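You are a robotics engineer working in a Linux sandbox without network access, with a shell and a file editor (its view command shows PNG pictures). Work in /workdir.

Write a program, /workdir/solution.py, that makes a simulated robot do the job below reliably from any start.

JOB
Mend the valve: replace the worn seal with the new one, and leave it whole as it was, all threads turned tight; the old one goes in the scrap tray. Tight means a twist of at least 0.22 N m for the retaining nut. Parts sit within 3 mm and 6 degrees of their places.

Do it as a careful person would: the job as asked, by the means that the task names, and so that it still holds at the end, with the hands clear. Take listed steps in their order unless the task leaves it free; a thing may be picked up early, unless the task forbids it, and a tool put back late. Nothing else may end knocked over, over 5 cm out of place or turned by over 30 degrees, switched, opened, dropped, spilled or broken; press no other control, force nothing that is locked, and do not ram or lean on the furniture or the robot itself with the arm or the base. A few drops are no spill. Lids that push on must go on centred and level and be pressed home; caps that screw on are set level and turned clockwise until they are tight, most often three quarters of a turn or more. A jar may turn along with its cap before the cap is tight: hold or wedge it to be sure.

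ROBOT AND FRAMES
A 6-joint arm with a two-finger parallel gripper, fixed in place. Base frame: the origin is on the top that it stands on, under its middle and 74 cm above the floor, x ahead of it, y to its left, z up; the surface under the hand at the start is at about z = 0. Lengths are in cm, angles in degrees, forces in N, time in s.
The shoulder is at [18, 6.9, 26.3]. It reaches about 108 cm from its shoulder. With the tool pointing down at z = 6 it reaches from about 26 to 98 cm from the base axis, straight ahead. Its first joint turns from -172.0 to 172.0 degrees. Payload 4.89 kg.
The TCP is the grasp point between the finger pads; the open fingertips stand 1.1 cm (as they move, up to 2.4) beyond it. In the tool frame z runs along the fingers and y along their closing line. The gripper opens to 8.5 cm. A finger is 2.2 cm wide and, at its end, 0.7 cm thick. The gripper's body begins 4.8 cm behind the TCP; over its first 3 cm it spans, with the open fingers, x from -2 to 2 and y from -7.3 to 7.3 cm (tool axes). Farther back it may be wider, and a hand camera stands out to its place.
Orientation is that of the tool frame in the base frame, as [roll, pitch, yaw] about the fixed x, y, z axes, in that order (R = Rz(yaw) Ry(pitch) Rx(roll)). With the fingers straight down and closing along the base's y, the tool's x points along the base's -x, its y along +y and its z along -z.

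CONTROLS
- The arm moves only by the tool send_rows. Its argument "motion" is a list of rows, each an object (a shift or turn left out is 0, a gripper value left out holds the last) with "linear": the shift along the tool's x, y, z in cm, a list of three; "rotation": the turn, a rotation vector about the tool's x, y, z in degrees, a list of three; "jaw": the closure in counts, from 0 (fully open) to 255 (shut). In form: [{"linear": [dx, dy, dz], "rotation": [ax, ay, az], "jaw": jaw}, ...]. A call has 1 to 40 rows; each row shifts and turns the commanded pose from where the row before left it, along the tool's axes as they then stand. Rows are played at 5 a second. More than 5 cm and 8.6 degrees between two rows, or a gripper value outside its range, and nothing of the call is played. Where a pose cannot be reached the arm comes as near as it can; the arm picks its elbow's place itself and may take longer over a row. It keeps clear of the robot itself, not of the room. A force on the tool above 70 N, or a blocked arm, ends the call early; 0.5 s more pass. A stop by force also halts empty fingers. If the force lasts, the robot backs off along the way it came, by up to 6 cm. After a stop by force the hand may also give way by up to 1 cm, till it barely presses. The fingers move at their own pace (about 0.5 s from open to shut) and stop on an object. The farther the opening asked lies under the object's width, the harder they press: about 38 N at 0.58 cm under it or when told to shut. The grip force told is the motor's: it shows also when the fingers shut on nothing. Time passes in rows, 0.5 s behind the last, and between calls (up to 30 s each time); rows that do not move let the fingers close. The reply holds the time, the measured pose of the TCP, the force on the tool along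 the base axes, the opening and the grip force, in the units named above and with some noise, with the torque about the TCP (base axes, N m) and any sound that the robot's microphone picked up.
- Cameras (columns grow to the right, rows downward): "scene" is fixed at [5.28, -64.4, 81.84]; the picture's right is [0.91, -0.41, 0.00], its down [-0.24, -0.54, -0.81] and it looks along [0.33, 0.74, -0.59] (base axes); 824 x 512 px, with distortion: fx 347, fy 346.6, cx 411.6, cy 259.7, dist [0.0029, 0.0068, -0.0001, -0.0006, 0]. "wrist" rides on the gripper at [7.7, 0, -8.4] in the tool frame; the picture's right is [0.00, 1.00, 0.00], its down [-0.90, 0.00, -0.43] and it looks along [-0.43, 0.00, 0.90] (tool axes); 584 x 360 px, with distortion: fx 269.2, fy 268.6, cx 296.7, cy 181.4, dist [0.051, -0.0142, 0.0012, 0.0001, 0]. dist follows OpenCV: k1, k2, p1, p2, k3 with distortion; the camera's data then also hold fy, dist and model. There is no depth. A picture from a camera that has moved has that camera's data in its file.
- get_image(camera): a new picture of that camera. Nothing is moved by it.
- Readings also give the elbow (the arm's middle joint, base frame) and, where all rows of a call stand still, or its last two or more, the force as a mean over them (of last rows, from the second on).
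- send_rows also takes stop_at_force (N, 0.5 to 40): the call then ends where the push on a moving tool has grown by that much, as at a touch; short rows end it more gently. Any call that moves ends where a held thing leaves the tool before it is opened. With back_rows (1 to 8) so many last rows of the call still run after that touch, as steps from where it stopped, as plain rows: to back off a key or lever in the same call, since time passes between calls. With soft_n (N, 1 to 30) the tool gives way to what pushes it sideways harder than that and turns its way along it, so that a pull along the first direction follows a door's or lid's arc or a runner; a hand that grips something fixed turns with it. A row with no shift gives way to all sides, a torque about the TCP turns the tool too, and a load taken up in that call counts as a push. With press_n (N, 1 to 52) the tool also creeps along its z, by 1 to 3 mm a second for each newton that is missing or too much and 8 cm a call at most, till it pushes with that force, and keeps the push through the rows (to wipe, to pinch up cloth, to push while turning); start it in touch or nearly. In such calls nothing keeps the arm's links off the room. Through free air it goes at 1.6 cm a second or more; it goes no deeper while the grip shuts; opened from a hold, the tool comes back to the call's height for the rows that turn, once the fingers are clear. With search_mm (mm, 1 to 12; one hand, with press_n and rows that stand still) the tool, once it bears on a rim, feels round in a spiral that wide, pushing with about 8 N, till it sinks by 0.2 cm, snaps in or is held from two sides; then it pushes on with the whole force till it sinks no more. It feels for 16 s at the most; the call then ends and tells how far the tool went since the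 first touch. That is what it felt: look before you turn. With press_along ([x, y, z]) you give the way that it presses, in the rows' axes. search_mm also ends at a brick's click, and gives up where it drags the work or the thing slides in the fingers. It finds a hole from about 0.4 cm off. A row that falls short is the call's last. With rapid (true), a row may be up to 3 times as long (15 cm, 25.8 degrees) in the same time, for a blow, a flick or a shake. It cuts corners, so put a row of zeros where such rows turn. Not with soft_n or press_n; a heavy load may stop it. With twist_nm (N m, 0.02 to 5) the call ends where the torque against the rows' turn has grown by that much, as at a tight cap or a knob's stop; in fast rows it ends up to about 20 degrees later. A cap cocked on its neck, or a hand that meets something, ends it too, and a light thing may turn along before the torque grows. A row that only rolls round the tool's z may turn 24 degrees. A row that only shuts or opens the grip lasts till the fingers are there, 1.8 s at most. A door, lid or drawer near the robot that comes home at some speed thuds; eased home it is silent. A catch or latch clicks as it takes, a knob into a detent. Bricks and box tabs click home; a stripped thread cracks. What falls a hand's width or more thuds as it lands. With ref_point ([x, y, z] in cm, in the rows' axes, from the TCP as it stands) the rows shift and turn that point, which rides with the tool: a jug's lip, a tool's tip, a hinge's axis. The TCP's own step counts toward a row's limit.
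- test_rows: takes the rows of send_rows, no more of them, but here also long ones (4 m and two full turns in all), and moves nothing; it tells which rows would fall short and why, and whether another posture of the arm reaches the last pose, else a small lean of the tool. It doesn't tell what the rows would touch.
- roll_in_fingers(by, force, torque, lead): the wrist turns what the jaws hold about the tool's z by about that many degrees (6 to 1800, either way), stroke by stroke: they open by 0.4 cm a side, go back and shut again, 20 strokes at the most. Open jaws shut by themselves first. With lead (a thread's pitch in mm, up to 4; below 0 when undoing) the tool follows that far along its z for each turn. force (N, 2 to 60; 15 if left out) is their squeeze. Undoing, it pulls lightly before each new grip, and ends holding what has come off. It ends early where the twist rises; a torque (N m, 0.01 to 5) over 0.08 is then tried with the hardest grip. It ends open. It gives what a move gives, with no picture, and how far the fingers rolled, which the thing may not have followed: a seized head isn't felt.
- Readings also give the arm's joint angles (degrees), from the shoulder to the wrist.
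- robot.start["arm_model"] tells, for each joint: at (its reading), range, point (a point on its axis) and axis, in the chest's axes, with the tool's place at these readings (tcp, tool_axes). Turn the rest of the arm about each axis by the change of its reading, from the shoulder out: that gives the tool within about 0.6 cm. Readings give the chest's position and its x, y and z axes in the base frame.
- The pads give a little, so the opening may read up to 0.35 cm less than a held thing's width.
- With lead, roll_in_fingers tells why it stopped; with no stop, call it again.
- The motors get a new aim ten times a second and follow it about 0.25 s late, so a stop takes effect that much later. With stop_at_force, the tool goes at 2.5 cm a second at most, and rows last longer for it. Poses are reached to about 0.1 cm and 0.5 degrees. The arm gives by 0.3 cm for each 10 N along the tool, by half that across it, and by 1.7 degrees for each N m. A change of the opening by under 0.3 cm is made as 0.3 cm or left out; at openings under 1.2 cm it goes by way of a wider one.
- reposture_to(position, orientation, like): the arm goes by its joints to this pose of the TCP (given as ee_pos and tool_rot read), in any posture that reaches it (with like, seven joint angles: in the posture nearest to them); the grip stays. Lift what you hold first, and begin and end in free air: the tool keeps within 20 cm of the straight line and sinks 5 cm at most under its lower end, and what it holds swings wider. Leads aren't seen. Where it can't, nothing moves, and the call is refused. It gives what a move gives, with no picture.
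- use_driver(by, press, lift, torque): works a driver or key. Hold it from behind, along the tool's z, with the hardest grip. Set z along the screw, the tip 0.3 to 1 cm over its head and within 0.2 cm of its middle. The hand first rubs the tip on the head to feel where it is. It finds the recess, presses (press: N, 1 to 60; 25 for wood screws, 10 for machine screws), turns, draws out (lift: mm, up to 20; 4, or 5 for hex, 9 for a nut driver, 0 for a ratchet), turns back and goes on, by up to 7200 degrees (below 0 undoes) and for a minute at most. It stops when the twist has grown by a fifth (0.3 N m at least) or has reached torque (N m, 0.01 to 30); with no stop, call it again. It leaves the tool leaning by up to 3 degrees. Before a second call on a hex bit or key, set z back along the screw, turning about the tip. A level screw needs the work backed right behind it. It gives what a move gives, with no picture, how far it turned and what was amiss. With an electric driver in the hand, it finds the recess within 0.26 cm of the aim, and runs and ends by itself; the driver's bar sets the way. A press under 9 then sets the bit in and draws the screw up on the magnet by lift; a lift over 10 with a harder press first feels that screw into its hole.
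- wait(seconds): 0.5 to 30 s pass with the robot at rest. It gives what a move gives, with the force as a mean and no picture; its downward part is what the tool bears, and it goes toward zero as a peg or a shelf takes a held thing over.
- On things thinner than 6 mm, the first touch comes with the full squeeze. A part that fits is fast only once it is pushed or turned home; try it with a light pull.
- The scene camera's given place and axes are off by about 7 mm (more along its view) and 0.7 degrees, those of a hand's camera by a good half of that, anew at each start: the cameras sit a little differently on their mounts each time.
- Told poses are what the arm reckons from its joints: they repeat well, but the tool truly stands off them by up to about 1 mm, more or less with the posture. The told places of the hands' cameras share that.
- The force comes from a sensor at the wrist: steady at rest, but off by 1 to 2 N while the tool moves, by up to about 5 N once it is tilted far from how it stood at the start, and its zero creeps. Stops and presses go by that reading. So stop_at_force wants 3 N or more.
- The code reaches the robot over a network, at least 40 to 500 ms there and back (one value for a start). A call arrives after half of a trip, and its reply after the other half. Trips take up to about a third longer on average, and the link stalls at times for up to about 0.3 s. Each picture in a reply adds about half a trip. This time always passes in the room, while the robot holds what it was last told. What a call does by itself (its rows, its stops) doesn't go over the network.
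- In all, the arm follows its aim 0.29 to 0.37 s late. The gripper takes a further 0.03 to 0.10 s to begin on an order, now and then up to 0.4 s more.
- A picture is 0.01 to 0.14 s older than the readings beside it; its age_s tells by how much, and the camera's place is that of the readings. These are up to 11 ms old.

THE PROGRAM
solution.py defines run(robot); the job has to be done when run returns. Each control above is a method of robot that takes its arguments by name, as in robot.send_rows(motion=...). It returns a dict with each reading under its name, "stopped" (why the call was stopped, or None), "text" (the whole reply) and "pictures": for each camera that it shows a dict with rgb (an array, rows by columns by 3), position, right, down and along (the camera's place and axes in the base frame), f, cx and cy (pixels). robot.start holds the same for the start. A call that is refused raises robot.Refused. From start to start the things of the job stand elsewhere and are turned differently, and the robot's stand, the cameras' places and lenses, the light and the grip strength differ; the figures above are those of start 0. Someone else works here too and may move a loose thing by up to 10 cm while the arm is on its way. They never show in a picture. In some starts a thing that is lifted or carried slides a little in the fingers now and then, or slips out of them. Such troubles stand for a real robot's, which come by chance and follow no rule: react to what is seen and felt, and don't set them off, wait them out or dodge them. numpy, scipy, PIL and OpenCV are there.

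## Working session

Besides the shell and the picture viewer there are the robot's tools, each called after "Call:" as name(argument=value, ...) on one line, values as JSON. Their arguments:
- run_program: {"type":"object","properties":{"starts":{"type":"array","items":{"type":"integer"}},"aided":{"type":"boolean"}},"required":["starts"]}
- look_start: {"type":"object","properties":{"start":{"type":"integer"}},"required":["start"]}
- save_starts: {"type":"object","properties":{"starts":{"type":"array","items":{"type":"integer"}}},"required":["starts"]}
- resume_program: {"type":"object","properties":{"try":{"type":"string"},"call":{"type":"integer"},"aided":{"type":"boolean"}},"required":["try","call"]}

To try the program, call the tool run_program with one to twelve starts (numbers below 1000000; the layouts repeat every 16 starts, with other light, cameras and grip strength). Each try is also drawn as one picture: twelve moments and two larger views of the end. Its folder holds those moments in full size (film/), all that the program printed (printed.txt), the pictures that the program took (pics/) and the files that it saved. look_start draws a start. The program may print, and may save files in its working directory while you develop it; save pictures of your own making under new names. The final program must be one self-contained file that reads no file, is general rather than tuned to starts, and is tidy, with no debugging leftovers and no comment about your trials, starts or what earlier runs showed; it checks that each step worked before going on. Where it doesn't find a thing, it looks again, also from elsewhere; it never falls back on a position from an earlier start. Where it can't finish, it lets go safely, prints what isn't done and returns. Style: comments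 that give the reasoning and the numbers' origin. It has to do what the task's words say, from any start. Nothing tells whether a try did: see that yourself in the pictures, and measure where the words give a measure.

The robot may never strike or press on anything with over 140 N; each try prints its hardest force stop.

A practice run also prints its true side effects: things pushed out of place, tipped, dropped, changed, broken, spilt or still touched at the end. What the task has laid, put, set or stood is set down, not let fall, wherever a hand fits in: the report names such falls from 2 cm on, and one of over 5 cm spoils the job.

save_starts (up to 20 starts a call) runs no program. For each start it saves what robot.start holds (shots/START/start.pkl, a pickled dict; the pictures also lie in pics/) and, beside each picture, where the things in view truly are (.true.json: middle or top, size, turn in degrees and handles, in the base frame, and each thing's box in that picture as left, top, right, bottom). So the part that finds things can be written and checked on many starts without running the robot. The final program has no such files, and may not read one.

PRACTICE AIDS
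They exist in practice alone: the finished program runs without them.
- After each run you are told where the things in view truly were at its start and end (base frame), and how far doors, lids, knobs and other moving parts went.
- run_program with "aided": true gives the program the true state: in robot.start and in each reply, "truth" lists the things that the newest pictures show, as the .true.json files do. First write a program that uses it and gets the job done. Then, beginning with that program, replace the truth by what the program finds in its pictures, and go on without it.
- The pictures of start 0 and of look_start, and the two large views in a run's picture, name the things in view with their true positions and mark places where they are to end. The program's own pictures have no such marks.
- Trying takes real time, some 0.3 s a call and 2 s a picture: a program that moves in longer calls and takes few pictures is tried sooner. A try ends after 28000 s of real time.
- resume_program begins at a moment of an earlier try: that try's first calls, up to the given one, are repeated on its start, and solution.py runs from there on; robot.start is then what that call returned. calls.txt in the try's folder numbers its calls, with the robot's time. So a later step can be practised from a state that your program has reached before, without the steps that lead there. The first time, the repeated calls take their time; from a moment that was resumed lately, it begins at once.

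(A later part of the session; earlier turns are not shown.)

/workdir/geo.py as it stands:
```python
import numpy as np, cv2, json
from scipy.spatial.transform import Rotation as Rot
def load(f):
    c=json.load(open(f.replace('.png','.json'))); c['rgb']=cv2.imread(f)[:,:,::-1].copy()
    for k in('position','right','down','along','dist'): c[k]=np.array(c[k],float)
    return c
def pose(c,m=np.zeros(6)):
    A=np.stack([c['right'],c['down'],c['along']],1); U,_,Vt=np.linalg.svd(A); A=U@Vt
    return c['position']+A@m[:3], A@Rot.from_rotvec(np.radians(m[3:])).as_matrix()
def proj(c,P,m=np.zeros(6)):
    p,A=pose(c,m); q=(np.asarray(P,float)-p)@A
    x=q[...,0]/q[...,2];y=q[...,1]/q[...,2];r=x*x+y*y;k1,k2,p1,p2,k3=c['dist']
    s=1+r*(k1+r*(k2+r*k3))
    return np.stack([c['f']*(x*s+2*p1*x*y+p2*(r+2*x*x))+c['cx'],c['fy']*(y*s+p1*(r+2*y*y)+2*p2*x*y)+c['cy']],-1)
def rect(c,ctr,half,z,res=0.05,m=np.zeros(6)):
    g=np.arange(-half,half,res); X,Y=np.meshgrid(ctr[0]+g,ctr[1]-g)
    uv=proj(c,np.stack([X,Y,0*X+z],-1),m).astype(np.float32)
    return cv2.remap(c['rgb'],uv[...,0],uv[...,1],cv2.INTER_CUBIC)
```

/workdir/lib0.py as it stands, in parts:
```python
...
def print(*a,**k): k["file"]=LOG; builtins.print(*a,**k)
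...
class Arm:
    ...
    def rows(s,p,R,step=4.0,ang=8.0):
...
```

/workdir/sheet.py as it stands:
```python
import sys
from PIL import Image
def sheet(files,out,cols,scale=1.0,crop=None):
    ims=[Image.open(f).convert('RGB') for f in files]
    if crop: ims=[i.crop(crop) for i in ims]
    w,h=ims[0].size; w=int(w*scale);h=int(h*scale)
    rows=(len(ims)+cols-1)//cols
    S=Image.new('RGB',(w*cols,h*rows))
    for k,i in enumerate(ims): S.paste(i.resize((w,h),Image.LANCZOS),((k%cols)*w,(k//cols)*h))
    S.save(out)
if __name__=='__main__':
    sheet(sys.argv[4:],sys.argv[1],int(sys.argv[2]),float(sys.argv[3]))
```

View /workdir/v/a.png

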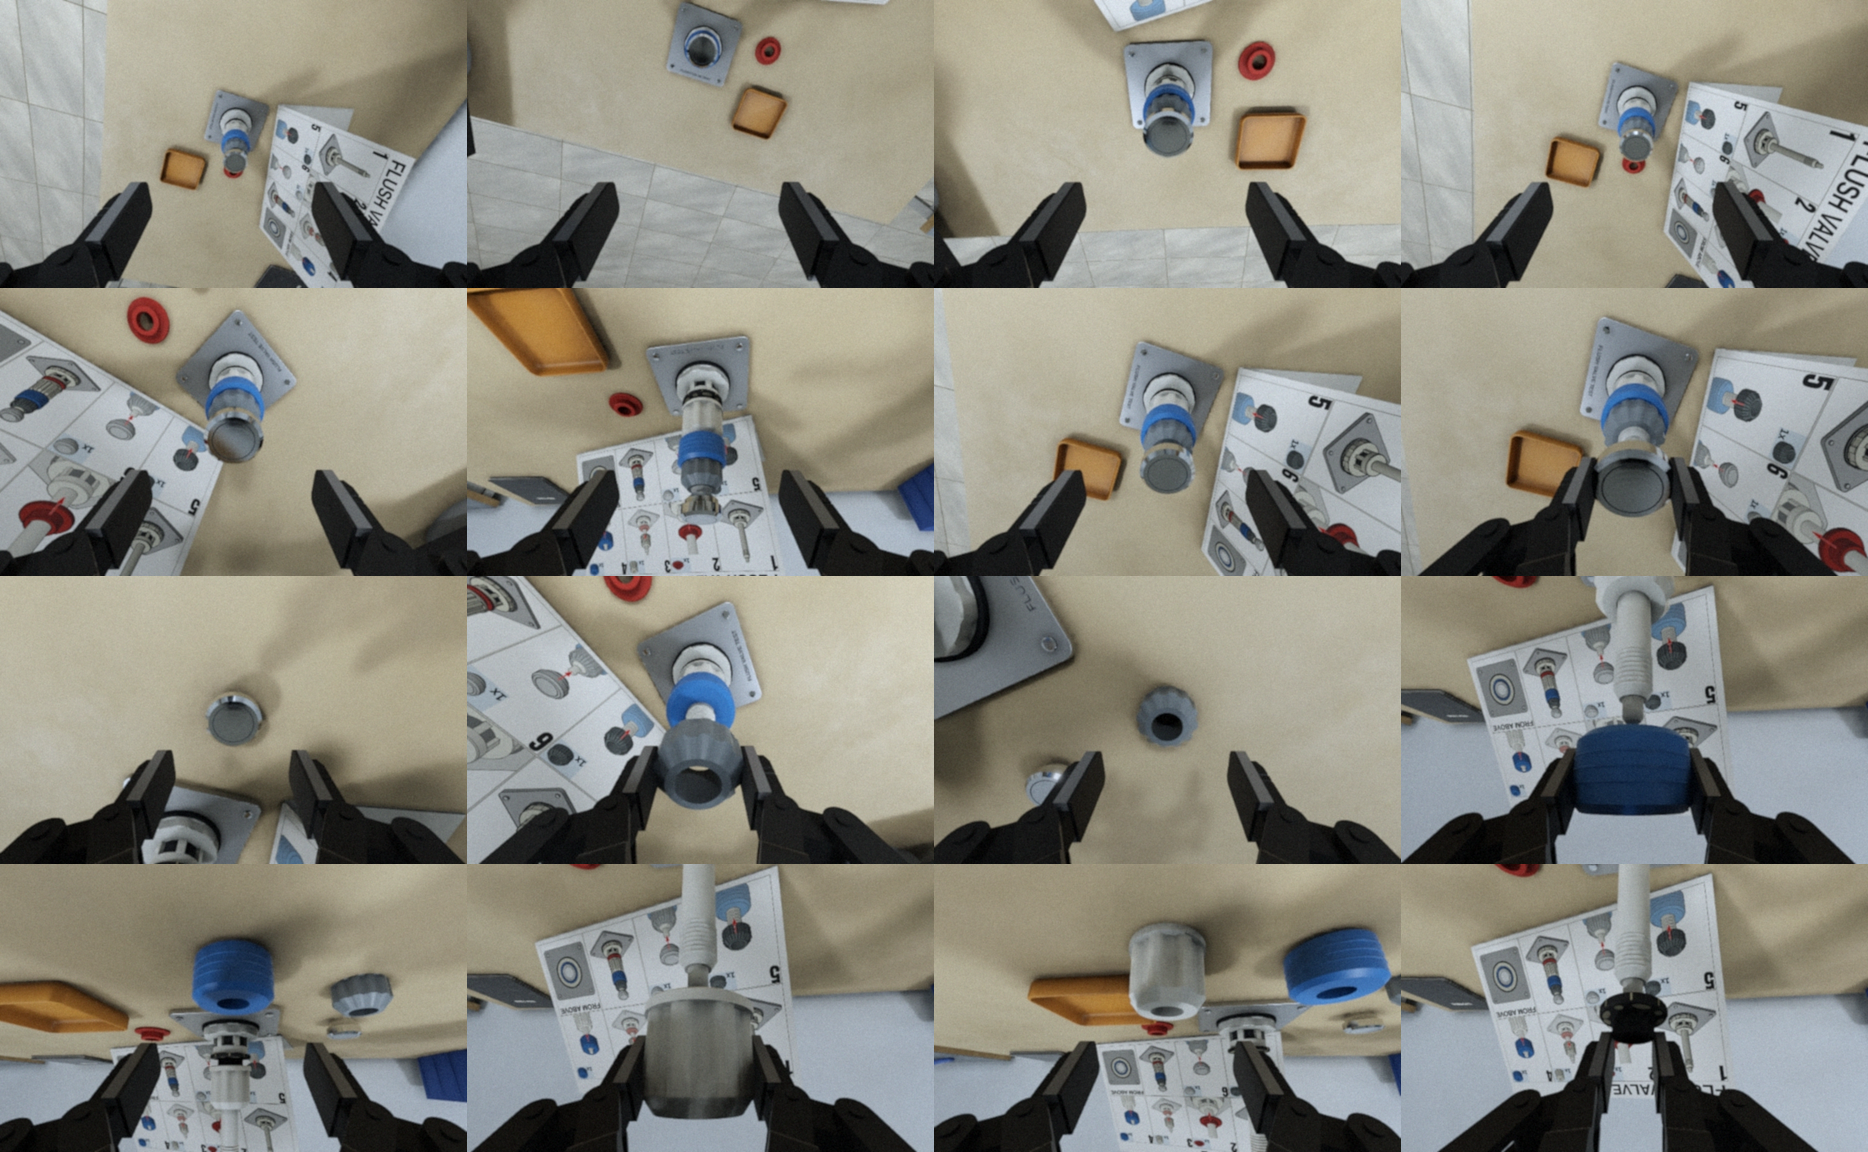

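View /workdir/v/b.png

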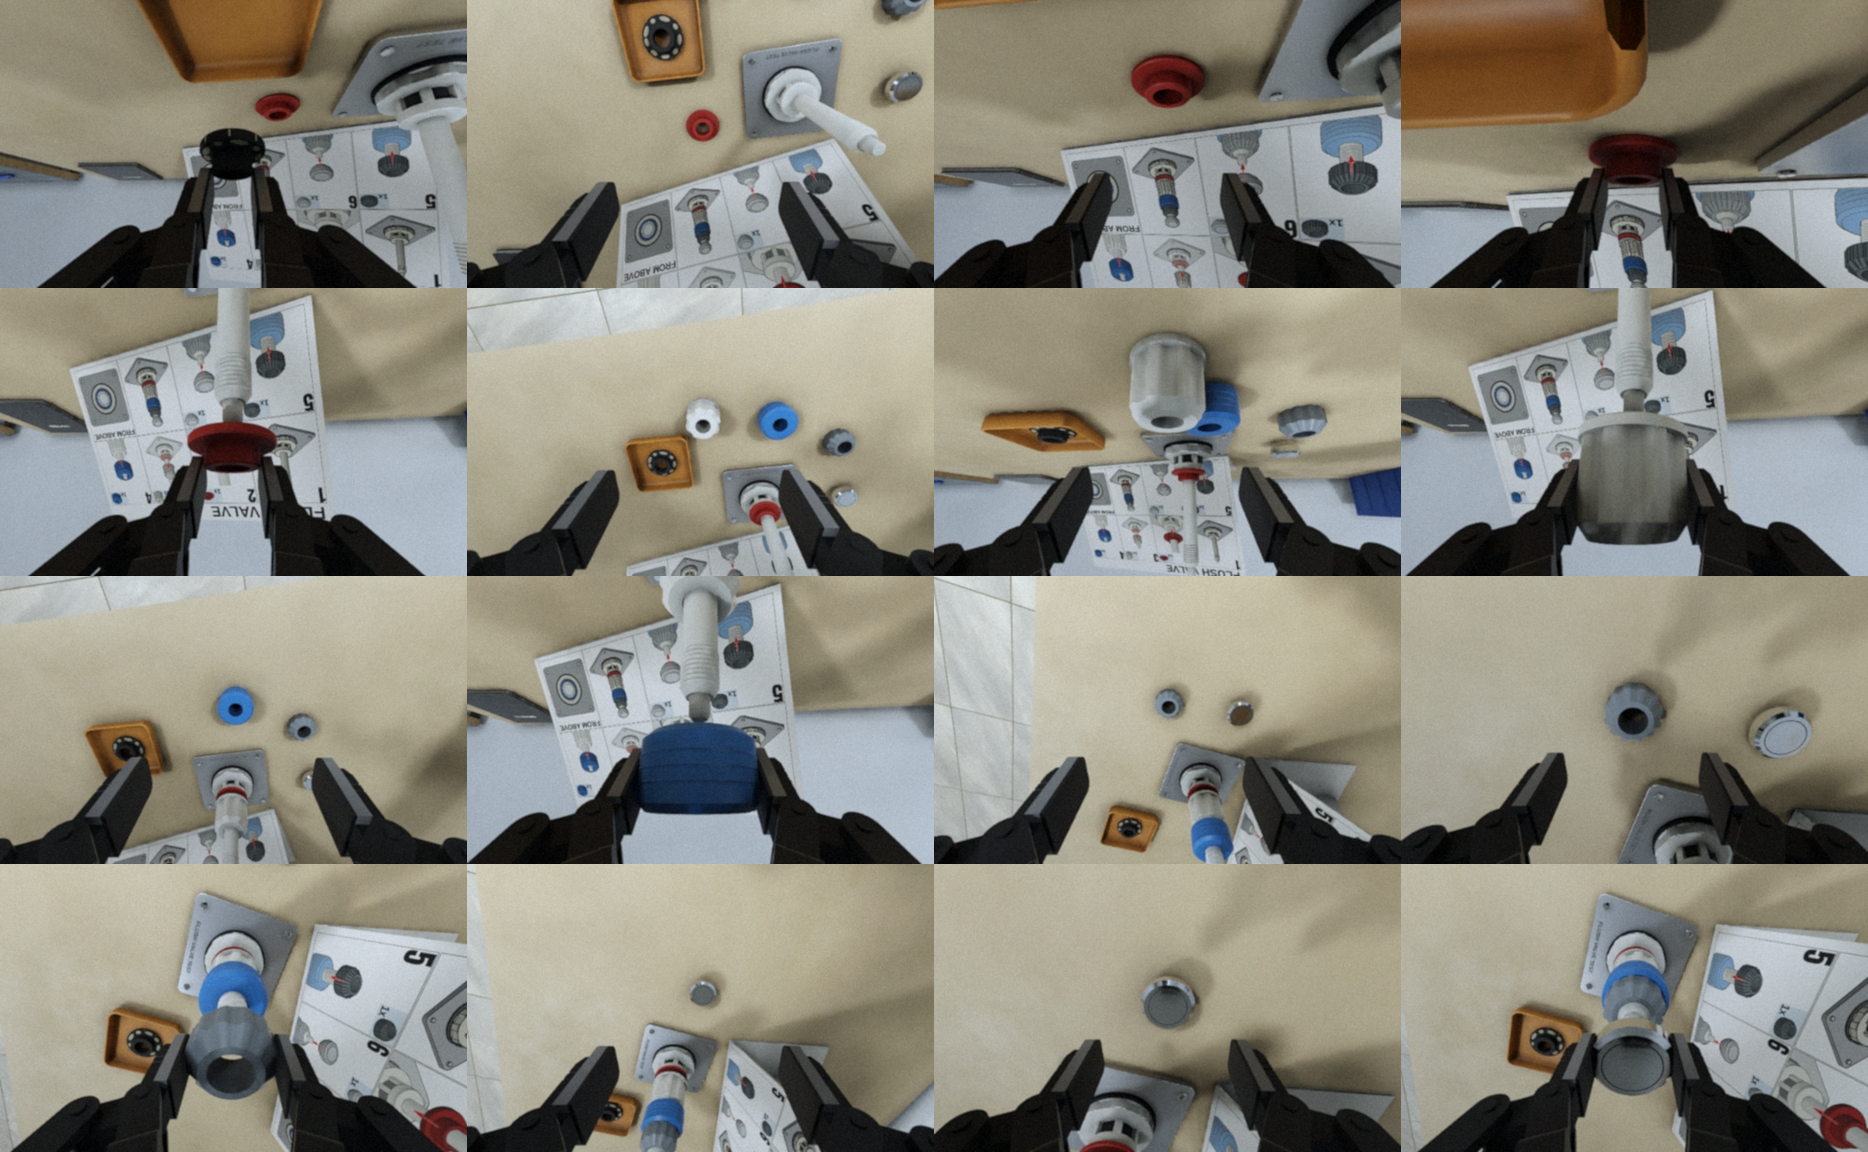

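```bash
cd /workdir; cat > solution.py <<'E'
import numpy as np
from scipy.spatial.transform import Rotation as Rot
def orient(az,tilt): return Rot.from_euler('z',az,degrees=True).as_matrix()@np.diag([-1.,1,-1])@Rot.from_euler('y',-tilt,degrees=True).as_matrix()
def U(az): return np.array([np.cos(np.radians(az)),np.sin(np.radians(az)),0])
def run(robot):
    L=open('log.txt','w')
    print(robot.start['arm_model'],file=L)
    p0=np.array(robot.start['ee_pos']); R0=Rot.from_euler('xyz',robot.start['tool_rot'],degrees=True).as_matrix()
    def test(way):
        p,R=p0,R0;rows=[]
        for q,az,t in way:
            Rn=orient(az,t); rows.append({'linear':(R.T@(q-p)).tolist(),'rotation':Rot.from_matrix(R.T@Rn).as_rotvec(degrees=True).tolist()});p,R=q,Rn
        return robot.test_rows(motion=rows)['text']
    seen=set()
    for b in (-50,0,35,70):
      for z,tilt,da in ((46,0,0),(46,0,-90),(46,0,90),(27,0,0),(2,0,0),(2,45,45),(2,45,65),(2,45,90),(2,45,130),(2,45,-65),(2,45,0),(2,-45,0),(2,-45,90)):
        s=''
        for r in (30,34,38,42,46,55,70,80,88):
            t=test([(np.array([6,0,40.])+55*U(b),b,0),(np.array([6,0,z])+r*U(b),b+da,tilt)])
            ok='every row is in reach' in t
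            s+=' ok' if ok else ' B ' if 'body' in t else ' J ' if 'joint' in t else ' x '
            if not ok and len(seen)<4 and t[:70] not in seen: seen.add(t[:70]); print(t,file=L)
        print(b,z,tilt,da,'\t',s,file=L)
E
```

```text
(no output)
```

Call:
run_program(starts=[6], aided=true)

```text
start 6: the program ran to its end; ended at 73 s after 468 calls; force stops 0; side effects: none; picture: runs/016_start6/film.png
truly, at the start (base frame, cm): new seal middle [29.4, 52.2, 0.8], turned 117.0 degrees; piston middle [23.5, 40.2, 9.2], turned 45.0 degrees; float middle [23.5, 40.2, 13.6], turned 45.0 degrees; retaining nut middle [23.5, 40.2, 16.7], turned 45.0 degrees; flush button middle [23.5, 40.2, 20.0], turned 45.0 degrees; worn seal middle [23.5, 40.2, 5.8], turned 45.0 degrees; valve scrap top [49.7, 53.5, 0.4], turned 50.0 degrees; leaflet middle [4.0, 64.8, 13.3], turned 30.0 degrees
truly, at the end (base frame, cm): new seal middle [29.4, 52.2, 0.8], turned 117.0 degrees; piston middle [23.5, 40.2, 9.2], turned 45.0 degrees; float middle [23.5, 40.2, 13.6], turned 45.0 degrees; retaining nut middle [23.5, 40.2, 16.7], turned 45.0 degrees; flush button middle [23.5, 40.2, 20.0], turned 45.0 degrees; worn seal middle [23.5, 40.2, 5.8], turned 45.0 degrees; valve scrap top [49.7, 53.5, 0.4], turned 50.0 degrees; leaflet middle [4.0, 64.8, 13.3], turned 30.0 degrees
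```

```bash
cd /workdir; cut -c1-1100 runs/016_start6/log.txt
```

```text
{'at': [60.71, 10.06, 0.0, 86.1, 96.22, 90.09, 60.68], 'range': [[-170.0, 170.0], [-95.0, 112.0], [0.0, 0.0], [2.0, 164.0], [-66.0, 273.0], [-170.0, 170.0], [-175.0, 175.0]], 'point': [[6.0, 0.0, 0.0], [-6.04, 6.75, 0.0], [-6.04, 6.75, 0.0], [9.02, 6.81, 41.85], [28.09, 40.81, 37.64], [17.01, 47.02, 37.64], [21.92, 55.74, 27.66]], 'axis': [[0.0, 0.0, 1.0], [-0.8722, 0.4892, 0.0], [0.0, 0.0, 0.0], [-0.8722, 0.4892, 0.0], [0.8722, -0.4892, 0.0], [-0.4892, -0.8722, -0.001], [0.0019, 0.0002, -1.0]], 'slides': [False, False, False, False, False, False, False], 'tcp': [21.95, 55.74, 13.45], 'tool_axes': [[-1.0, -0.0005, -0.0019], [-0.0005, 1.0, 0.0002], [0.0019, 0.0002, -1.0]]}
would fall short: row 2 (row 2: joint 3 at its end (1 is at the shoulder); short by 7.3 cm and 0.0 degrees; no clear posture reaches the last pose from here; it does with the tool turned by [-23.0, -19.0, 0.0] degrees about the base axes)
-50 46 0 0 	  ok ok ok ok ok ok ok ok J 
-50 46 0 -90 	  ok ok ok ok ok ok ok ok J 
-50 46 0 90 	  ok ok ok ok ok ok ok ok J 
-50 27 0 0 	  ok ok ok ok ok ok ok ok ok
-50 2 0 0 	  ok ok ok ok ok ok ok ok ok
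would fall short: row 2 (row 2: the arm would meet the robot's body; short by 11.8 cm and 17.0 degrees; no clear posture reaches the last pose from here; it does with the tool turned by [17.0, 20.0, 15.0] degrees about the base axes)
-50 2 45 45 	  B  B  ok ok ok ok ok ok ok
-50 2 45 65 	  B  ok ok ok ok ok ok ok ok
-50 2 45 90 	  ok ok ok ok ok ok ok ok ok
-50 2 45 130 	  ok ok ok ok ok ok ok J  J 
-50 2 45 -65 	  B  ok ok ok ok ok ok ok ok
-50 2 45 0 	  B  B  B  B  B  B  ok ok ok
-50 2 -45 0 	  ok ok ok ok ok ok ok J  J 
-50 2 -45 90 	  ok ok ok ok ok ok ok ok ok
0 46 0 0 	  ok ok ok ok ok ok ok ok J 
0 46 0 -90 	  ok ok ok ok ok ok ok ok J 
0 46 0 90 	  ok ok ok ok ok ok ok ok J 
0 27 0 0 	  ok ok ok ok ok ok ok ok ok
0 2 0 0 	  ok ok ok ok ok ok ok ok ok
0 2 45 45 	  B  B  ok ok ok ok ok ok ok
0 2 45 65 	  ok ok ok ok ok ok ok ok ok
0 2 45 90 	  ok ok ok ok ok ok ok ok ok
0 2 45 130 	  ok ok ok ok ok ok ok J  J 
0 2 45 -65 	  B  ok ok ok ok ok ok ok ok
0 2 45 0 	  B  B  B  B  ok ok ok ok ok
0 2 -45 0 	  ok ok ok ok ok ok ok J  J 
0 2 -45 90 	  ok ok ok ok ok ok ok ok ok
35 46 0 0 	  ok ok ok ok ok ok ok ok J 
35 46 0 -90 	  ok ok ok ok ok ok ok ok J 
35 46 0 90 	  ok ok ok ok ok ok ok ok J 
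35 27 0 0 	  ok ok ok ok ok ok ok ok ok
35 2 0 0 	  ok ok ok ok ok ok ok ok ok
35 2 45 45 	  B  B  ok ok ok ok ok ok ok
35 2 45 65 	  ok ok ok ok ok ok ok ok ok
35 2 45 90 	  ok ok ok ok ok ok ok ok ok
35 2 45 130 	  ok ok ok ok ok ok ok J  J 
35 2 45 -65 	  B  ok ok ok ok ok ok ok ok
35 2 45 0 	  B  B  B  B  ok ok ok ok ok
35 2 -45 0 	  ok ok ok ok ok ok ok J  J 
35 2 -45 90 	  ok ok ok ok ok ok ok ok ok
70 46 0 0 	  B  B  B  ok ok ok ok ok J 
70 46 0 -90 	  B  B  B  ok ok ok ok ok J 
70 46 0 90 	  B  B  B  ok ok ok ok ok J 
70 27 0 0 	  B  B  ok ok ok ok ok ok ok
70 2 0 0 	  ok ok ok ok ok ok ok ok ok
70 2 45 45 	  B  B  ok ok ok ok ok ok ok
70 2 45 65 	  ok ok ok ok ok ok ok ok ok
70 2 45 90 	  ok ok ok ok ok ok ok ok ok
70 2 45 130 	  ok ok ok ok ok ok ok J  J 
70 2 45 -65 	  B  ok ok ok ok ok ok ok ok
70 2 45 0 	  B  B  B  B  B  ok ok ok ok
70 2 -45 0 	  ok ok ok ok ok ok ok J  J 
70 2 -45 90 	  ok ok ok ok ok ok ok ok ok
```

```bash
cd /workdir; cat > data.py <<'E'
import json,glob,numpy as np,cv2
def loadpic(f):
    c=json.load(open(f.replace('.png','.json'))); c['rgb']=cv2.imread(f)[:,:,::-1].copy(); return c
def run(d):
    m=json.load(open(d+'/meta.json')); f=sorted(glob.glob(d+'/pics/*wrist.png'))[1:]
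    for x,g in zip(m,f):
        x['file']=g; x['T']={t['name']:t for t in x['truth']}
    return m
RUNS=['runs/014_start%d'%s for s in (0,1,2,3,5,7,8,9,10,12,14)]
E
python3 - <<'E'
from data import *
import geo
for d in RUNS:
    m=run(d); x=m[1]; c=geo.load(x['file']); V=np.array(x['T']['piston']['centre'])*[1,1,0]
    L=np.log(cv2.GaussianBlur(c['rgb'].astype(np.float32),(0,0),1)+6)
    def col(P):
        uv=geo.proj(c,P).round().astype(int); uv=uv[(uv>=0).all(1)&(uv<[584,360]).all(1)]
        l=L[uv[:,1],uv[:,0]]; return np.median(np.c_[l.mean(1),l[:,0]-l[:,1],l[:,2]-l[:,1]],0)
    a=np.linspace(0,6.28,60); ring=np.c_[np.cos(a),np.sin(a),0*a]
    t=col(V+11.5*ring); out=[t.round(2)]
    out.append((col(V+6*ring+[0,0,.8])-t).round(2))
    out.append((col(np.array(x['T']['new seal']['centre'])+2.3*ring-[0,0,.4])-t).round(2) if 'new seal' in x['T'] else None)
    out.append((col(np.array(x['T']['valve scrap']['top'])+3*ring)-t).round(2) if 'valve scrap' in x['T'] else None)
    e=(c['position']-V)*[1,1,0]; e/=np.linalg.norm(e)
    out.append((col(V+2.9*e+[0,0,13.6]+0.3*ring)-t).round(2))
    print(d[9:],*out)
E
python3 sheet.py v/a.png 4 0.8 $(for s in 0 1 2 3 5 7 8 9 10 12 14 6; do ls runs/014_start$s/pics/*wrist.png | head -3 | tail -1; done)
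```

```text
start0 [ 4.99  0.12 -0.2 ] [-0.28 -0.11  0.21] [-0.8   0.93  0.01] [-0.32  0.27 -0.52] [-0.34 -0.37  0.48]
start1 [ 5.18  0.05 -0.18] [-0.22 -0.12  0.2 ] [-0.72  0.81  0.03] [-0.41  0.29 -0.54] [-0.25 -0.66  0.51]
start2 [ 5.12  0.05 -0.17] [-0.26 -0.1   0.19] [-0.74  0.75  0.01] [-0.36  0.27 -0.47] [-0.38 -0.64  0.54]
start3 [ 5.17 -0.03 -0.13] [-0.31 -0.11  0.2 ] [-0.89  0.82  0.01] [-0.25  0.22 -0.28] [-0.39 -0.49  0.5 ]
start5 [ 4.93  0.08 -0.23] [-0.34 -0.14  0.23] [-0.62  0.66  0.02] [-0.41  0.29 -0.42] [-0.4  -0.65  0.64]
start7 [ 5.17  0.06 -0.2 ] [-0.27 -0.11  0.2 ] [-0.77  0.77 -0.01] [-0.46  0.29 -0.58] [-0.38 -0.53  0.51]
start8 [ 5.08  0.03 -0.13] [-0.32 -0.09  0.19] [-0.54  0.33  0.02] [-0.29  0.25 -0.39] [-0.49 -0.61  0.59]
start9 [ 5.17  0.09 -0.23] [-0.33 -0.09  0.21] [-0.68  0.75  0.01] [-0.43  0.29 -0.56] [-0.54 -0.51  0.59]
start10 [ 5.02  0.06 -0.19] [-0.41 -0.11  0.21] [-0.59  0.54  0.08] [-0.31  0.26 -0.49] [-0.61 -0.54  0.6 ]
start12 [ 5.12  0.08 -0.2 ] [-0.33 -0.11  0.23] [-0.78  0.77  0.04] [-0.25  0.26 -0.33] [-0.53 -0.65  0.6 ]
start14 [ 5.11  0.03 -0.18] [-0.31 -0.09  0.19] [-0.64  0.51  0.01] [-0.29  0.25 -0.43] [-0.53 -0.64  0.6 ]
```

View /workdir/v/a.png

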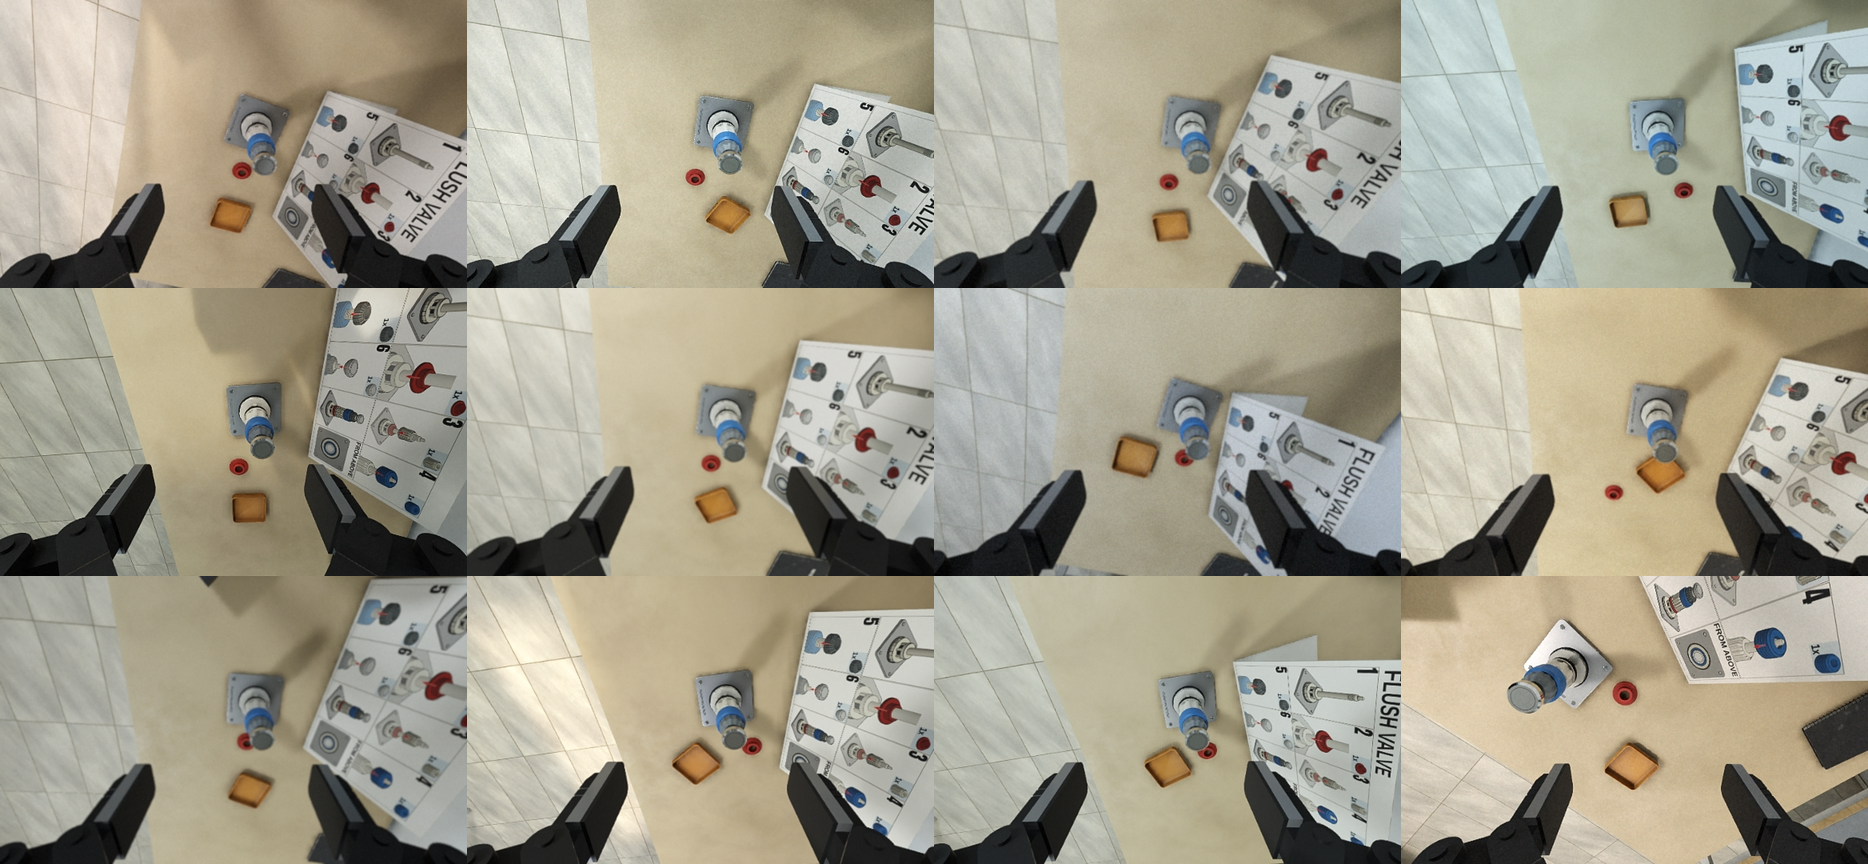

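```bash
cd /workdir; cat > vis.py <<'E'
from dataclasses import dataclass

import cv2
import numpy as np
from scipy.ndimage import map_coordinates
from scipy.spatial.transform import Rotation

UP = np.array([0.0, 0.0, 1.0])


def heading(degrees):
    """Level unit vector(s) at that angle from the base's x axis."""
    a = np.radians(degrees)
    return np.stack([np.cos(a), np.sin(a), np.zeros_like(a)], -1)


def circle(radius, z, count=16):
    return radius * heading(np.arange(count) * 360.0 / count) + z * UP


def turn(vector):
    """Rotation matrix of a rotation vector in degrees."""
    return Rotation.from_rotvec(vector, degrees=True).as_matrix()


def level(point):
    return np.asarray(point, float) * [1, 1, 0]


@dataclass
class Pose:
    """Where a thing is: the middle of its foot, and its axes as columns."""
    foot: np.ndarray
    axes: np.ndarray

    def to_base(self, points):
        return self.foot + points @ self.axes.T

    def to_own(self, points):
        return (points - self.foot) @ self.axes

    @property
    def lean(self):
        return np.degrees(np.arccos(np.clip(self.axes[2, 2], -1, 1)))


def upright(foot, yaw=0.0):
    return Pose(np.array(foot, float), turn(yaw * UP))


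class Turned:
    """A solid of revolution. The profile lists (radius, height) from the foot's bore outward, up and in again."""

    def __init__(self, *profile):
        self.profile = np.array(profile, float)
        self.radius, self.height = self.profile.max(0)

    def hides(self, points, eye):
        """Which points have the solid between them and the eye."""
        ray = eye - points
        ray /= np.linalg.norm(ray, axis=1, keepdims=True)
        probes = points[:, None] + np.geomspace(0.3, 25, 24)[:, None] * ray[:, None]
        radii, heights = self.profile[1:-1].T
        outer = np.interp(probes[..., 2], heights, radii, left=0, right=0)
        return (np.hypot(probes[..., 0], probes[..., 1]) < outer - 0.06).any(1)

    def edges(self, eye):
        """Points and tangents of the outline seen from the eye, and of the bore's rims."""
        angles = np.arange(0, 360, 7.5)
        outward, along = heading(angles), heading(angles + 90)
        corners = self.profile
        steps = np.roll(corners, -1, 0) - corners
        normals = steps[:, ::-1] * [1, -1]
        facing = (normals[:, :1] * (outward @ eye - corners[:, :1]) + normals[:, 1:] * (eye[2] - corners[:, 1:])) > 0
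        points, tangents = [], []
        for i, (r, z) in enumerate(corners):
            bore = i in (0, len(corners) - 1)
            seen = facing[0 if i == 0 else i - 1] if bore else facing[i] != facing[i - 1]
            points.append((r * outward + z * UP)[seen])
            tangents.append(along[seen])
            # A wall's limb lies where its normal is square to the line of sight.
            if steps[i, 1] > 0.35:
                cosine = (r - normals[i, 1] * (eye[2] - z) / normals[i, 0]) / max(np.hypot(*eye[:2]), 1e-6)
                for side in (-1, 1) if abs(cosine) < 1 else ():
                    out = heading(np.degrees(np.arctan2(eye[1], eye[0]) + side * np.arccos(cosine)))
                    wall = steps[i, 0] * out + steps[i, 1] * UP
                    count = int(np.ceil(np.linalg.norm(wall) / 0.35))
                    points.append(r * out + z * UP + (np.arange(count)[:, None] + 0.5) / count * wall)
                    tangents.append(np.tile(wall, (count, 1)))
        points, tangents = np.vstack(points), np.vstack(tangents)
        seen = ~self.hides(points, eye)
        return points[seen], tangents[seen]


class Square:
    """The straight stretches of a level square rim, with what stands in its middle."""

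    def __init__(self, half, z, core=None):
        self.half, self.z, self.core = half, z, core

    def edges(self, eye):
        stretch = np.linspace(-0.75, 0.75, 16)[:, None] * self.half
        points, tangents = [], []
        for side in (0, 90, 180, 270):
            # A side that faces the eye shows its wall, and the outline there is the wall's foot.
            z = 0.0 if eye @ heading(side) > self.half else self.z
            points.append(self.half * heading(side) + stretch * heading(side + 90) + z * UP)
            tangents.append(np.tile(heading(side + 90), (len(stretch), 1)))
        points, tangents = np.vstack(points), np.vstack(tangents)
        if self.core is None:
            return points, tangents
        seen = ~self.core.hides(points, eye)
        more_points, more_tangents = self.core.edges(eye)
        return np.vstack([points[seen], more_points]), np.vstack([tangents[seen], more_tangents])


SEAL = Turned((1.1, 0), (2.9, 0), (2.9, 0.4), (1.8, 0.4), (1.8, 1.6), (1.1, 1.6))
PISTON = Turned((1.2, 0), (2.9, 0), (2.9, 0.4), (2.7, 0.4), (2.7, 4.4), (2.15, 5.2), (1.2, 5.2))
FLOAT = Turned((1.2, 0), (2.6, 0), (2.9, 0.4), (2.9, 3.2), (2.5, 3.6), (1.2, 3.6))
NUT = Turned((1.2, 0), (2.4, 0), (2.4, 1.5), (1.6, 2.7), (1.2, 2.7))
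BUTTON = Turned((0.6, 0), (1.6, 0), (1.9, 0.9), (2.2, 1.1), (2.2, 2.2), (1.9, 2.5), (1.55, 2.5))
STACK = Turned((0.1, 0.8), (4.4, 0.8), (4.4, 1.1), (2.7, 1.1), (2.7, 11.8), (2.9, 12.2), (2.9, 15.0), (2.4, 15.4), (2.4, 16.9), (1.6, 18.1), (1.1, 18.1),
               (1.1, 18.8), (1.6, 18.8), (1.9, 19.7), (2.2, 19.9), (2.2, 21.0), (1.9, 21.3), (1.55, 21.3))
VALVE = Square(7.0, 0.8, STACK)
TRAY = Square(5.5, 2.2)


@dataclass
class Camera:
    """What is learnt about a camera: its mount's error (cm, degrees, own axes) and the table's tint in it."""
    mount: np.ndarray
    tint: np.ndarray


def new_camera():
    return Camera(np.zeros(6), np.array([0.06, -0.19]))


class View:
    """One picture. With the gripper's opening given, the fingers are masked out."""

    def __init__(self, picture, camera, opening=None):
        self.camera = camera
        u, _, vt = np.linalg.svd(np.array([picture[k] for k in ('right', 'down', 'along')], float).T)
        self.told = Pose(np.array(picture['position'], float), u @ vt)
        self.focal = np.array([picture['f'], picture.get('fy', picture['f'])])
        self.centre = np.array([picture['cx'], picture['cy']])
        self.dist = picture.get('dist', [0] * 5)
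        self.rgb = np.asarray(picture['rgb'])
        rgb = cv2.GaussianBlur(self.rgb.astype(np.float32), (0, 0), 0.8)
        r, g, b = cv2.split(rgb)
        self.contrast = np.dstack([0.2 * (r + g + b), r - g, b - g])
        r, g, b = cv2.split(np.log(cv2.GaussianBlur(rgb, (0, 0), 0.8) + 6))
        self.light, self.tint = (r + g + b) / 3, np.dstack([r - g, b - g])
        self.open = np.ones(r.shape, np.uint8)
        if opening is not None:
            self.mask_fingers(opening)

    def mask_fingers(self, opening):
        tip = np.interp(opening, [0, 3.6, 5.8, 8.5], [2.5, 2.35, 2.0, 1.2])
        half = opening / 2
        pad = [(x, half + y, z) for x in (-1.25, 1.25) for y in (-0.15, 1.0) for z in (tip + 0.15, tip - 4)]
        link = [(x, y, z) for x in (-2, 2) for y, z in ((half + 0.4, tip - 3.5), (half + 1.6, tip - 2.5), (half - 0.5, -5), (half + 5, -5.5))]
        axes = np.array([[0, 1, 0], [-0.904, 0, -0.427], [-0.427, 0, 0.904]]).T
        for side in (1, -1):
            for corners in (pad, link):
                own = Pose(np.array([7.7, 0, -8.4]), axes).to_own(np.array(corners) * [1, side, 1])
                pixels, _ = self.project(self.told.to_base(own))
                cv2.fillConvexPoly(self.open, cv2.convexHull(pixels.round().astype(np.int32)), 0)

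    def eye(self, mount=None):
        mount = self.camera.mount if mount is None else mount
        return Pose(self.told.to_base(mount[:3]), self.told.axes @ turn(mount[3:]))

    def project(self, points, mount=None):
        """Pixels of base points, and whether each can be seen in the picture."""
        own = self.eye(mount).to_own(points)
        depth = np.maximum(own[..., 2], 0.1)
        x, y = np.clip(own[..., 0] / depth, -1.6, 1.6), np.clip(own[..., 1] / depth, -1.6, 1.6)
        k1, k2, p1, p2, k3 = self.dist
        rr = x * x + y * y
        scale = 1 + rr * (k1 + rr * (k2 + rr * k3))
        pixels = self.centre + self.focal * np.stack([x * scale + 2 * p1 * x * y + p2 * (rr + 2 * x * x),
                                                      y * scale + 2 * p2 * x * y + p1 * (rr + 2 * y * y)], -1)
        inside = (own[..., 2] > 1) & (pixels > 3).all(-1) & (pixels < np.array(self.open.shape[::-1]) - 4).all(-1)
        return pixels, inside & (self.pick(self.open, pixels) > 0)

    @staticmethod
    def pick(image, pixels):
        columns = np.clip(pixels[..., 0].round().astype(int), 0, image.shape[1] - 1)
        rows = np.clip(pixels[..., 1].round().astype(int), 0, image.shape[0] - 1)
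        return image[rows, columns]

    def mask(self, colour):
        red, blue = np.moveaxis(self.tint - self.camera.tint, -1, 0)
        if colour == 'table':
            return (np.hypot(red, blue) < 0.09) & (self.light > 3.8)
        if colour == 'grey':
            return (blue - 0.5 * red > 0.12) & (blue - red < 0.6) & (red < 0.1) & (self.light > 3.6)
        if colour == 'blue':
            return (blue - red > 0.7) & (red < -0.25)
        if colour == 'red':
            return (red > 0.4) & (blue > -0.25)
        if colour == 'orange':
            return (red > 0.12) & (blue < -0.18)
        return self.light < 4.2

    def share(self, colour, places, offsets):
        """For each place: the share of its visible sample points that have the colour (0 if few are visible)."""
        pixels, seen = self.project(places[..., None, :] + offsets)
        return (self.pick(self.mask(colour), pixels) & seen).sum(-1) / np.maximum(seen.sum(-1), 0.6 * len(offsets))

    def find_edges(self, points, tangents, reach):
        """Looks across each expected edge for the sharpest change of colour within reach (pixels).

        Returns which points have one, its pixel and the edge's normal, and which points are in sight.
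        """
        pixels, seen = self.project(points)
        along = self.project(points + 0.01 * tangents)[0] - pixels
        along /= np.maximum(np.linalg.norm(along, axis=1, keepdims=True), 1e-9)
        normals = along[:, ::-1] * [1, -1]
        steps = np.arange(-reach - 1.5, reach + 1.51, 0.5)
        probes = pixels[:, None, None] + steps[:, None, None] * normals[:, None, None] + np.array([-1, 0, 1])[:, None] * along[:, None, None]
        colours = np.stack([map_coordinates(self.contrast[..., k], [probes[..., 1], probes[..., 0]], order=1, mode='nearest').mean(2)
                            for k in range(3)], -1)
        change = np.linalg.norm(colours[:, 4:] - colours[:, :-4], axis=-1)
        steps = steps[2:-2]
        before, here, after = change[:, :-2], change[:, 1:-1], change[:, 2:]
        peaks = (here > before) & (here >= after) & (here > 4) & (self.pick(self.open, probes[:, 3:-3, 1]) > 0)
        merit = peaks * np.minimum(here, 30) * np.exp(-0.7 * (steps[1:-1] / reach) ** 2)
        rows, best = np.arange(len(points)), merit.argmax(1)
        before, here, after = before[rows, best], here[rows, best], after[rows, best]
        offsets = steps[best + 1] + 0.25 * (after - before) / np.maximum(2 * here - before - after, 1e-6)
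        return seen & (merit.max(1) > 0), pixels + offsets[:, None] * normals, normals, seen


def freedom(shift=(0, 0, 0), rotation=(0, 0, 0), mount=(0,) * 6):
    """One way in which a fit may change things, as large as that change is likely to be."""
    return np.concatenate([shift, rotation, mount]).astype(float)


def fit(views, shape, start, freedoms, reaches, pivot=0.0):
    """Lays the shape's edges on the edges in the views, in rounds of shrinking reach.

    Returns the pose, the share of edge points in sight that lie on an edge, and the camera's mount.
    """
    freedoms = np.array(freedoms)
    camera = views[0].camera
    mount = camera.mount
    amounts = np.zeros(len(freedoms))

    def state(amounts):
        change = amounts @ freedoms
        axes = turn(change[3:6]) @ start.axes
        return Pose(start.foot + change[:3] + pivot * (start.axes[:, 2] - axes[:, 2]), axes), mount + change[6:]

    def misses(amounts):
        pose, mounted = state(amounts)
        return np.concatenate([((view.project(pose.to_base(points), mounted)[0] - pixels) * normals).sum(1)
                               for view, points, pixels, normals in matches])

    for reach in reaches:
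        pose, camera.mount = state(amounts)
        matches, in_sight = [], 0
        for view in views:
            points, tangents = shape.edges(pose.to_own(view.eye().foot))
            found, pixels, normals, seen = view.find_edges(pose.to_base(points), tangents @ pose.axes.T, reach)
            matches.append((view, points[found], pixels[found], normals[found]))
            in_sight += seen.sum()
        miss = misses(amounts)
        slopes = np.stack([(misses(amounts + 0.01 * unit) - miss) / 0.01 for unit in np.eye(len(amounts))], 1)
        step = np.zeros_like(amounts)
        for _ in range(6):
            weights = 1 / (1 + ((miss + slopes @ step) / max(0.6, reach / 4)) ** 2)
            weighted = 0.25 * slopes.T * weights
            step = -np.linalg.solve(weighted @ slopes + np.eye(len(amounts)), weighted @ miss + amounts)
        amounts = amounts + step
    pose, camera.mount = state(amounts)
    return pose, (np.abs(misses(amounts)) < 1.0).sum() / max(in_sight, 30)


def grid(middle, half, step):
    line = np.arange(-half, half + step / 2, step)
    x, y = np.meshgrid(line, line, indexing='ij')
    return level(middle) + np.stack([x, y, 0 * x], -1)


def peaks(places, scores, count, floor, apart):
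    """The best places with a score above the floor, no two of them closer than `apart`."""
    places, scores, found = places.reshape(-1, 3), scores.ravel().copy(), []
    while len(found) < count and scores.max() > floor:
        best = scores.argmax()
        found.append((scores[best], places[best]))
        scores[np.linalg.norm(places - places[best], axis=1) < apart] = -np.inf
    return found


def valve_guesses(view, middle, half):
    """Places where a blue ring stands over a grey plate with bare table round it, best first."""
    places = grid(middle, half, 0.7)
    blue = view.share('blue', places, circle(2.6, 14.2, 12))
    places, blue = places[blue > 0.2], blue[blue > 0.2]
    if not len(places):
        return []
    scores = blue * view.share('grey', places, circle(6, 0.8)) * view.share('table', places, circle(11, 0))
    return peaks(places, scores, 3, 0.1, 6)


SLIDE = [freedom(shift=(1, 0, 0)), freedom(shift=(0, 1, 0))]
SWIVEL = [freedom(rotation=(0, 0, 10))]
MOUNT = [freedom(mount=0.3 * unit) for unit in np.eye(6)]


def fit_square(views, shape, place):
    return max((fit(views, shape, upright(place, yaw), SLIDE + SWIVEL, (10, 6, 4, 2)) for yaw in range(0, 90, 15)),
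               key=lambda result: result[1])
E
cat > t1.py <<'E'
from data import *
from vis import *
import time,pickle
def overlay(view,shape,pose,im=None,scale=2,col=(0,255,0)):
    im=cv2.resize(view.rgb,None,fx=scale,fy=scale,interpolation=cv2.INTER_CUBIC) if im is None else im
    p,t=shape.edges(pose.to_own(view.eye().foot)); px,seen=view.project(pose.to_base(p))
    for q,s in zip(px,seen): cv2.circle(im,tuple(((q+0.5)*scale-0.5).round().astype(int).tolist()),1,col if s else (255,0,0),-1)
    return im
def calib(m,verbose=False):
    cam=new_camera(); views=[View(loadpic(x['file']),cam,x['w']) for x in m[:8]]
    V=level(m[0]['T']['piston']['centre'])
    g=valve_guesses(views[0],[30,0,0],75)
    px,seen=views[0].project(g[0][1]+circle(11.5,0,60)); cam.tint=np.median(views[0].pick(views[0].tint,px[seen]),0)
    pose,s0=fit_square(views[:1],VALVE,g[0][1])
    pose,s=fit(views,VALVE,pose,SLIDE+SWIVEL+MOUNT,(10,6,4,2,2))
    if verbose: print([(round(a,2),(b-V)[:2].round(1)) for a,b in g],round(s0,2),round(s,2),(pose.foot-V)[:2].round(3),round(np.degrees(np.arctan2(pose.axes[1,0],pose.axes[0,0])),1),cam.mount.round(2))
    return cam,pose,views
if __name__=='__main__':
    C={}
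    for d in RUNS:
        t=time.time(); print(d[9:],end=' '); cam,pose,views=calib(run(d),True); C[d]=(cam.mount,cam.tint)
    print(time.time()-t)
    pickle.dump(C,open('cal.pkl','wb'))
    ims=[]
    for v in views[3:7]:
        im=overlay(v,VALVE,pose,scale=3); c,_=cv2.findContours(cv2.resize(1-v.open,None,fx=3,fy=3),cv2.RETR_LIST,cv2.CHAIN_APPROX_SIMPLE); cv2.drawContours(im,c,-1,(255,255,0),1)
        ims.append(im[:900,426:1326])
    cv2.imwrite('v/a.png',np.vstack([np.hstack(ims[:2]),np.hstack(ims[2:])])[:,:,::-1])
E
python3 t1.py
```

```text
start0 [(np.float64(0.38), array([ 0.8, -0.4])), (np.float64(0.14), array([37.9,  1. ]))] 0.68 0.69 [ 0.063 -0.006] 45.1 [-0.06  0.01 -0.56  0.37  0.1  -0.16]
start1 [(np.float64(0.55), array([-0.6, -0.6]))] 0.7 0.73 [ 0.042 -0.006] -0.0 [ 0.51 -0.14 -0.22 -0.27 -0.13 -0.28]
start2 [(np.float64(0.41), array([-0.6, -0.6])), (np.float64(0.14), array([21.8, 19.7])), (np.float64(0.13), array([33. , 26.7]))] 0.57 0.65 [ 0.061 -0.054] 90.0 [-0.09  0.18 -0.22  0.13  0.42 -0.1 ]
start3 Traceback (most recent call last):
  File "/workdir/t1.py", line 21, in <module>
    t=time.time(); print(d[9:],end=' '); cam,pose,views=calib(run(d),True); C[d]=(cam.mount,cam.tint)
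                                                        ~~~~~^^^^^^^^^^^^^
  File "/workdir/t1.py", line 13, in calib
    px,seen=views[0].project(g[0][1]+circle(11.5,0,60)); cam.tint=np.median(views[0].pick(views[0].tint,px[seen]),0)
                             ~^^^
IndexError: list index out of range
```

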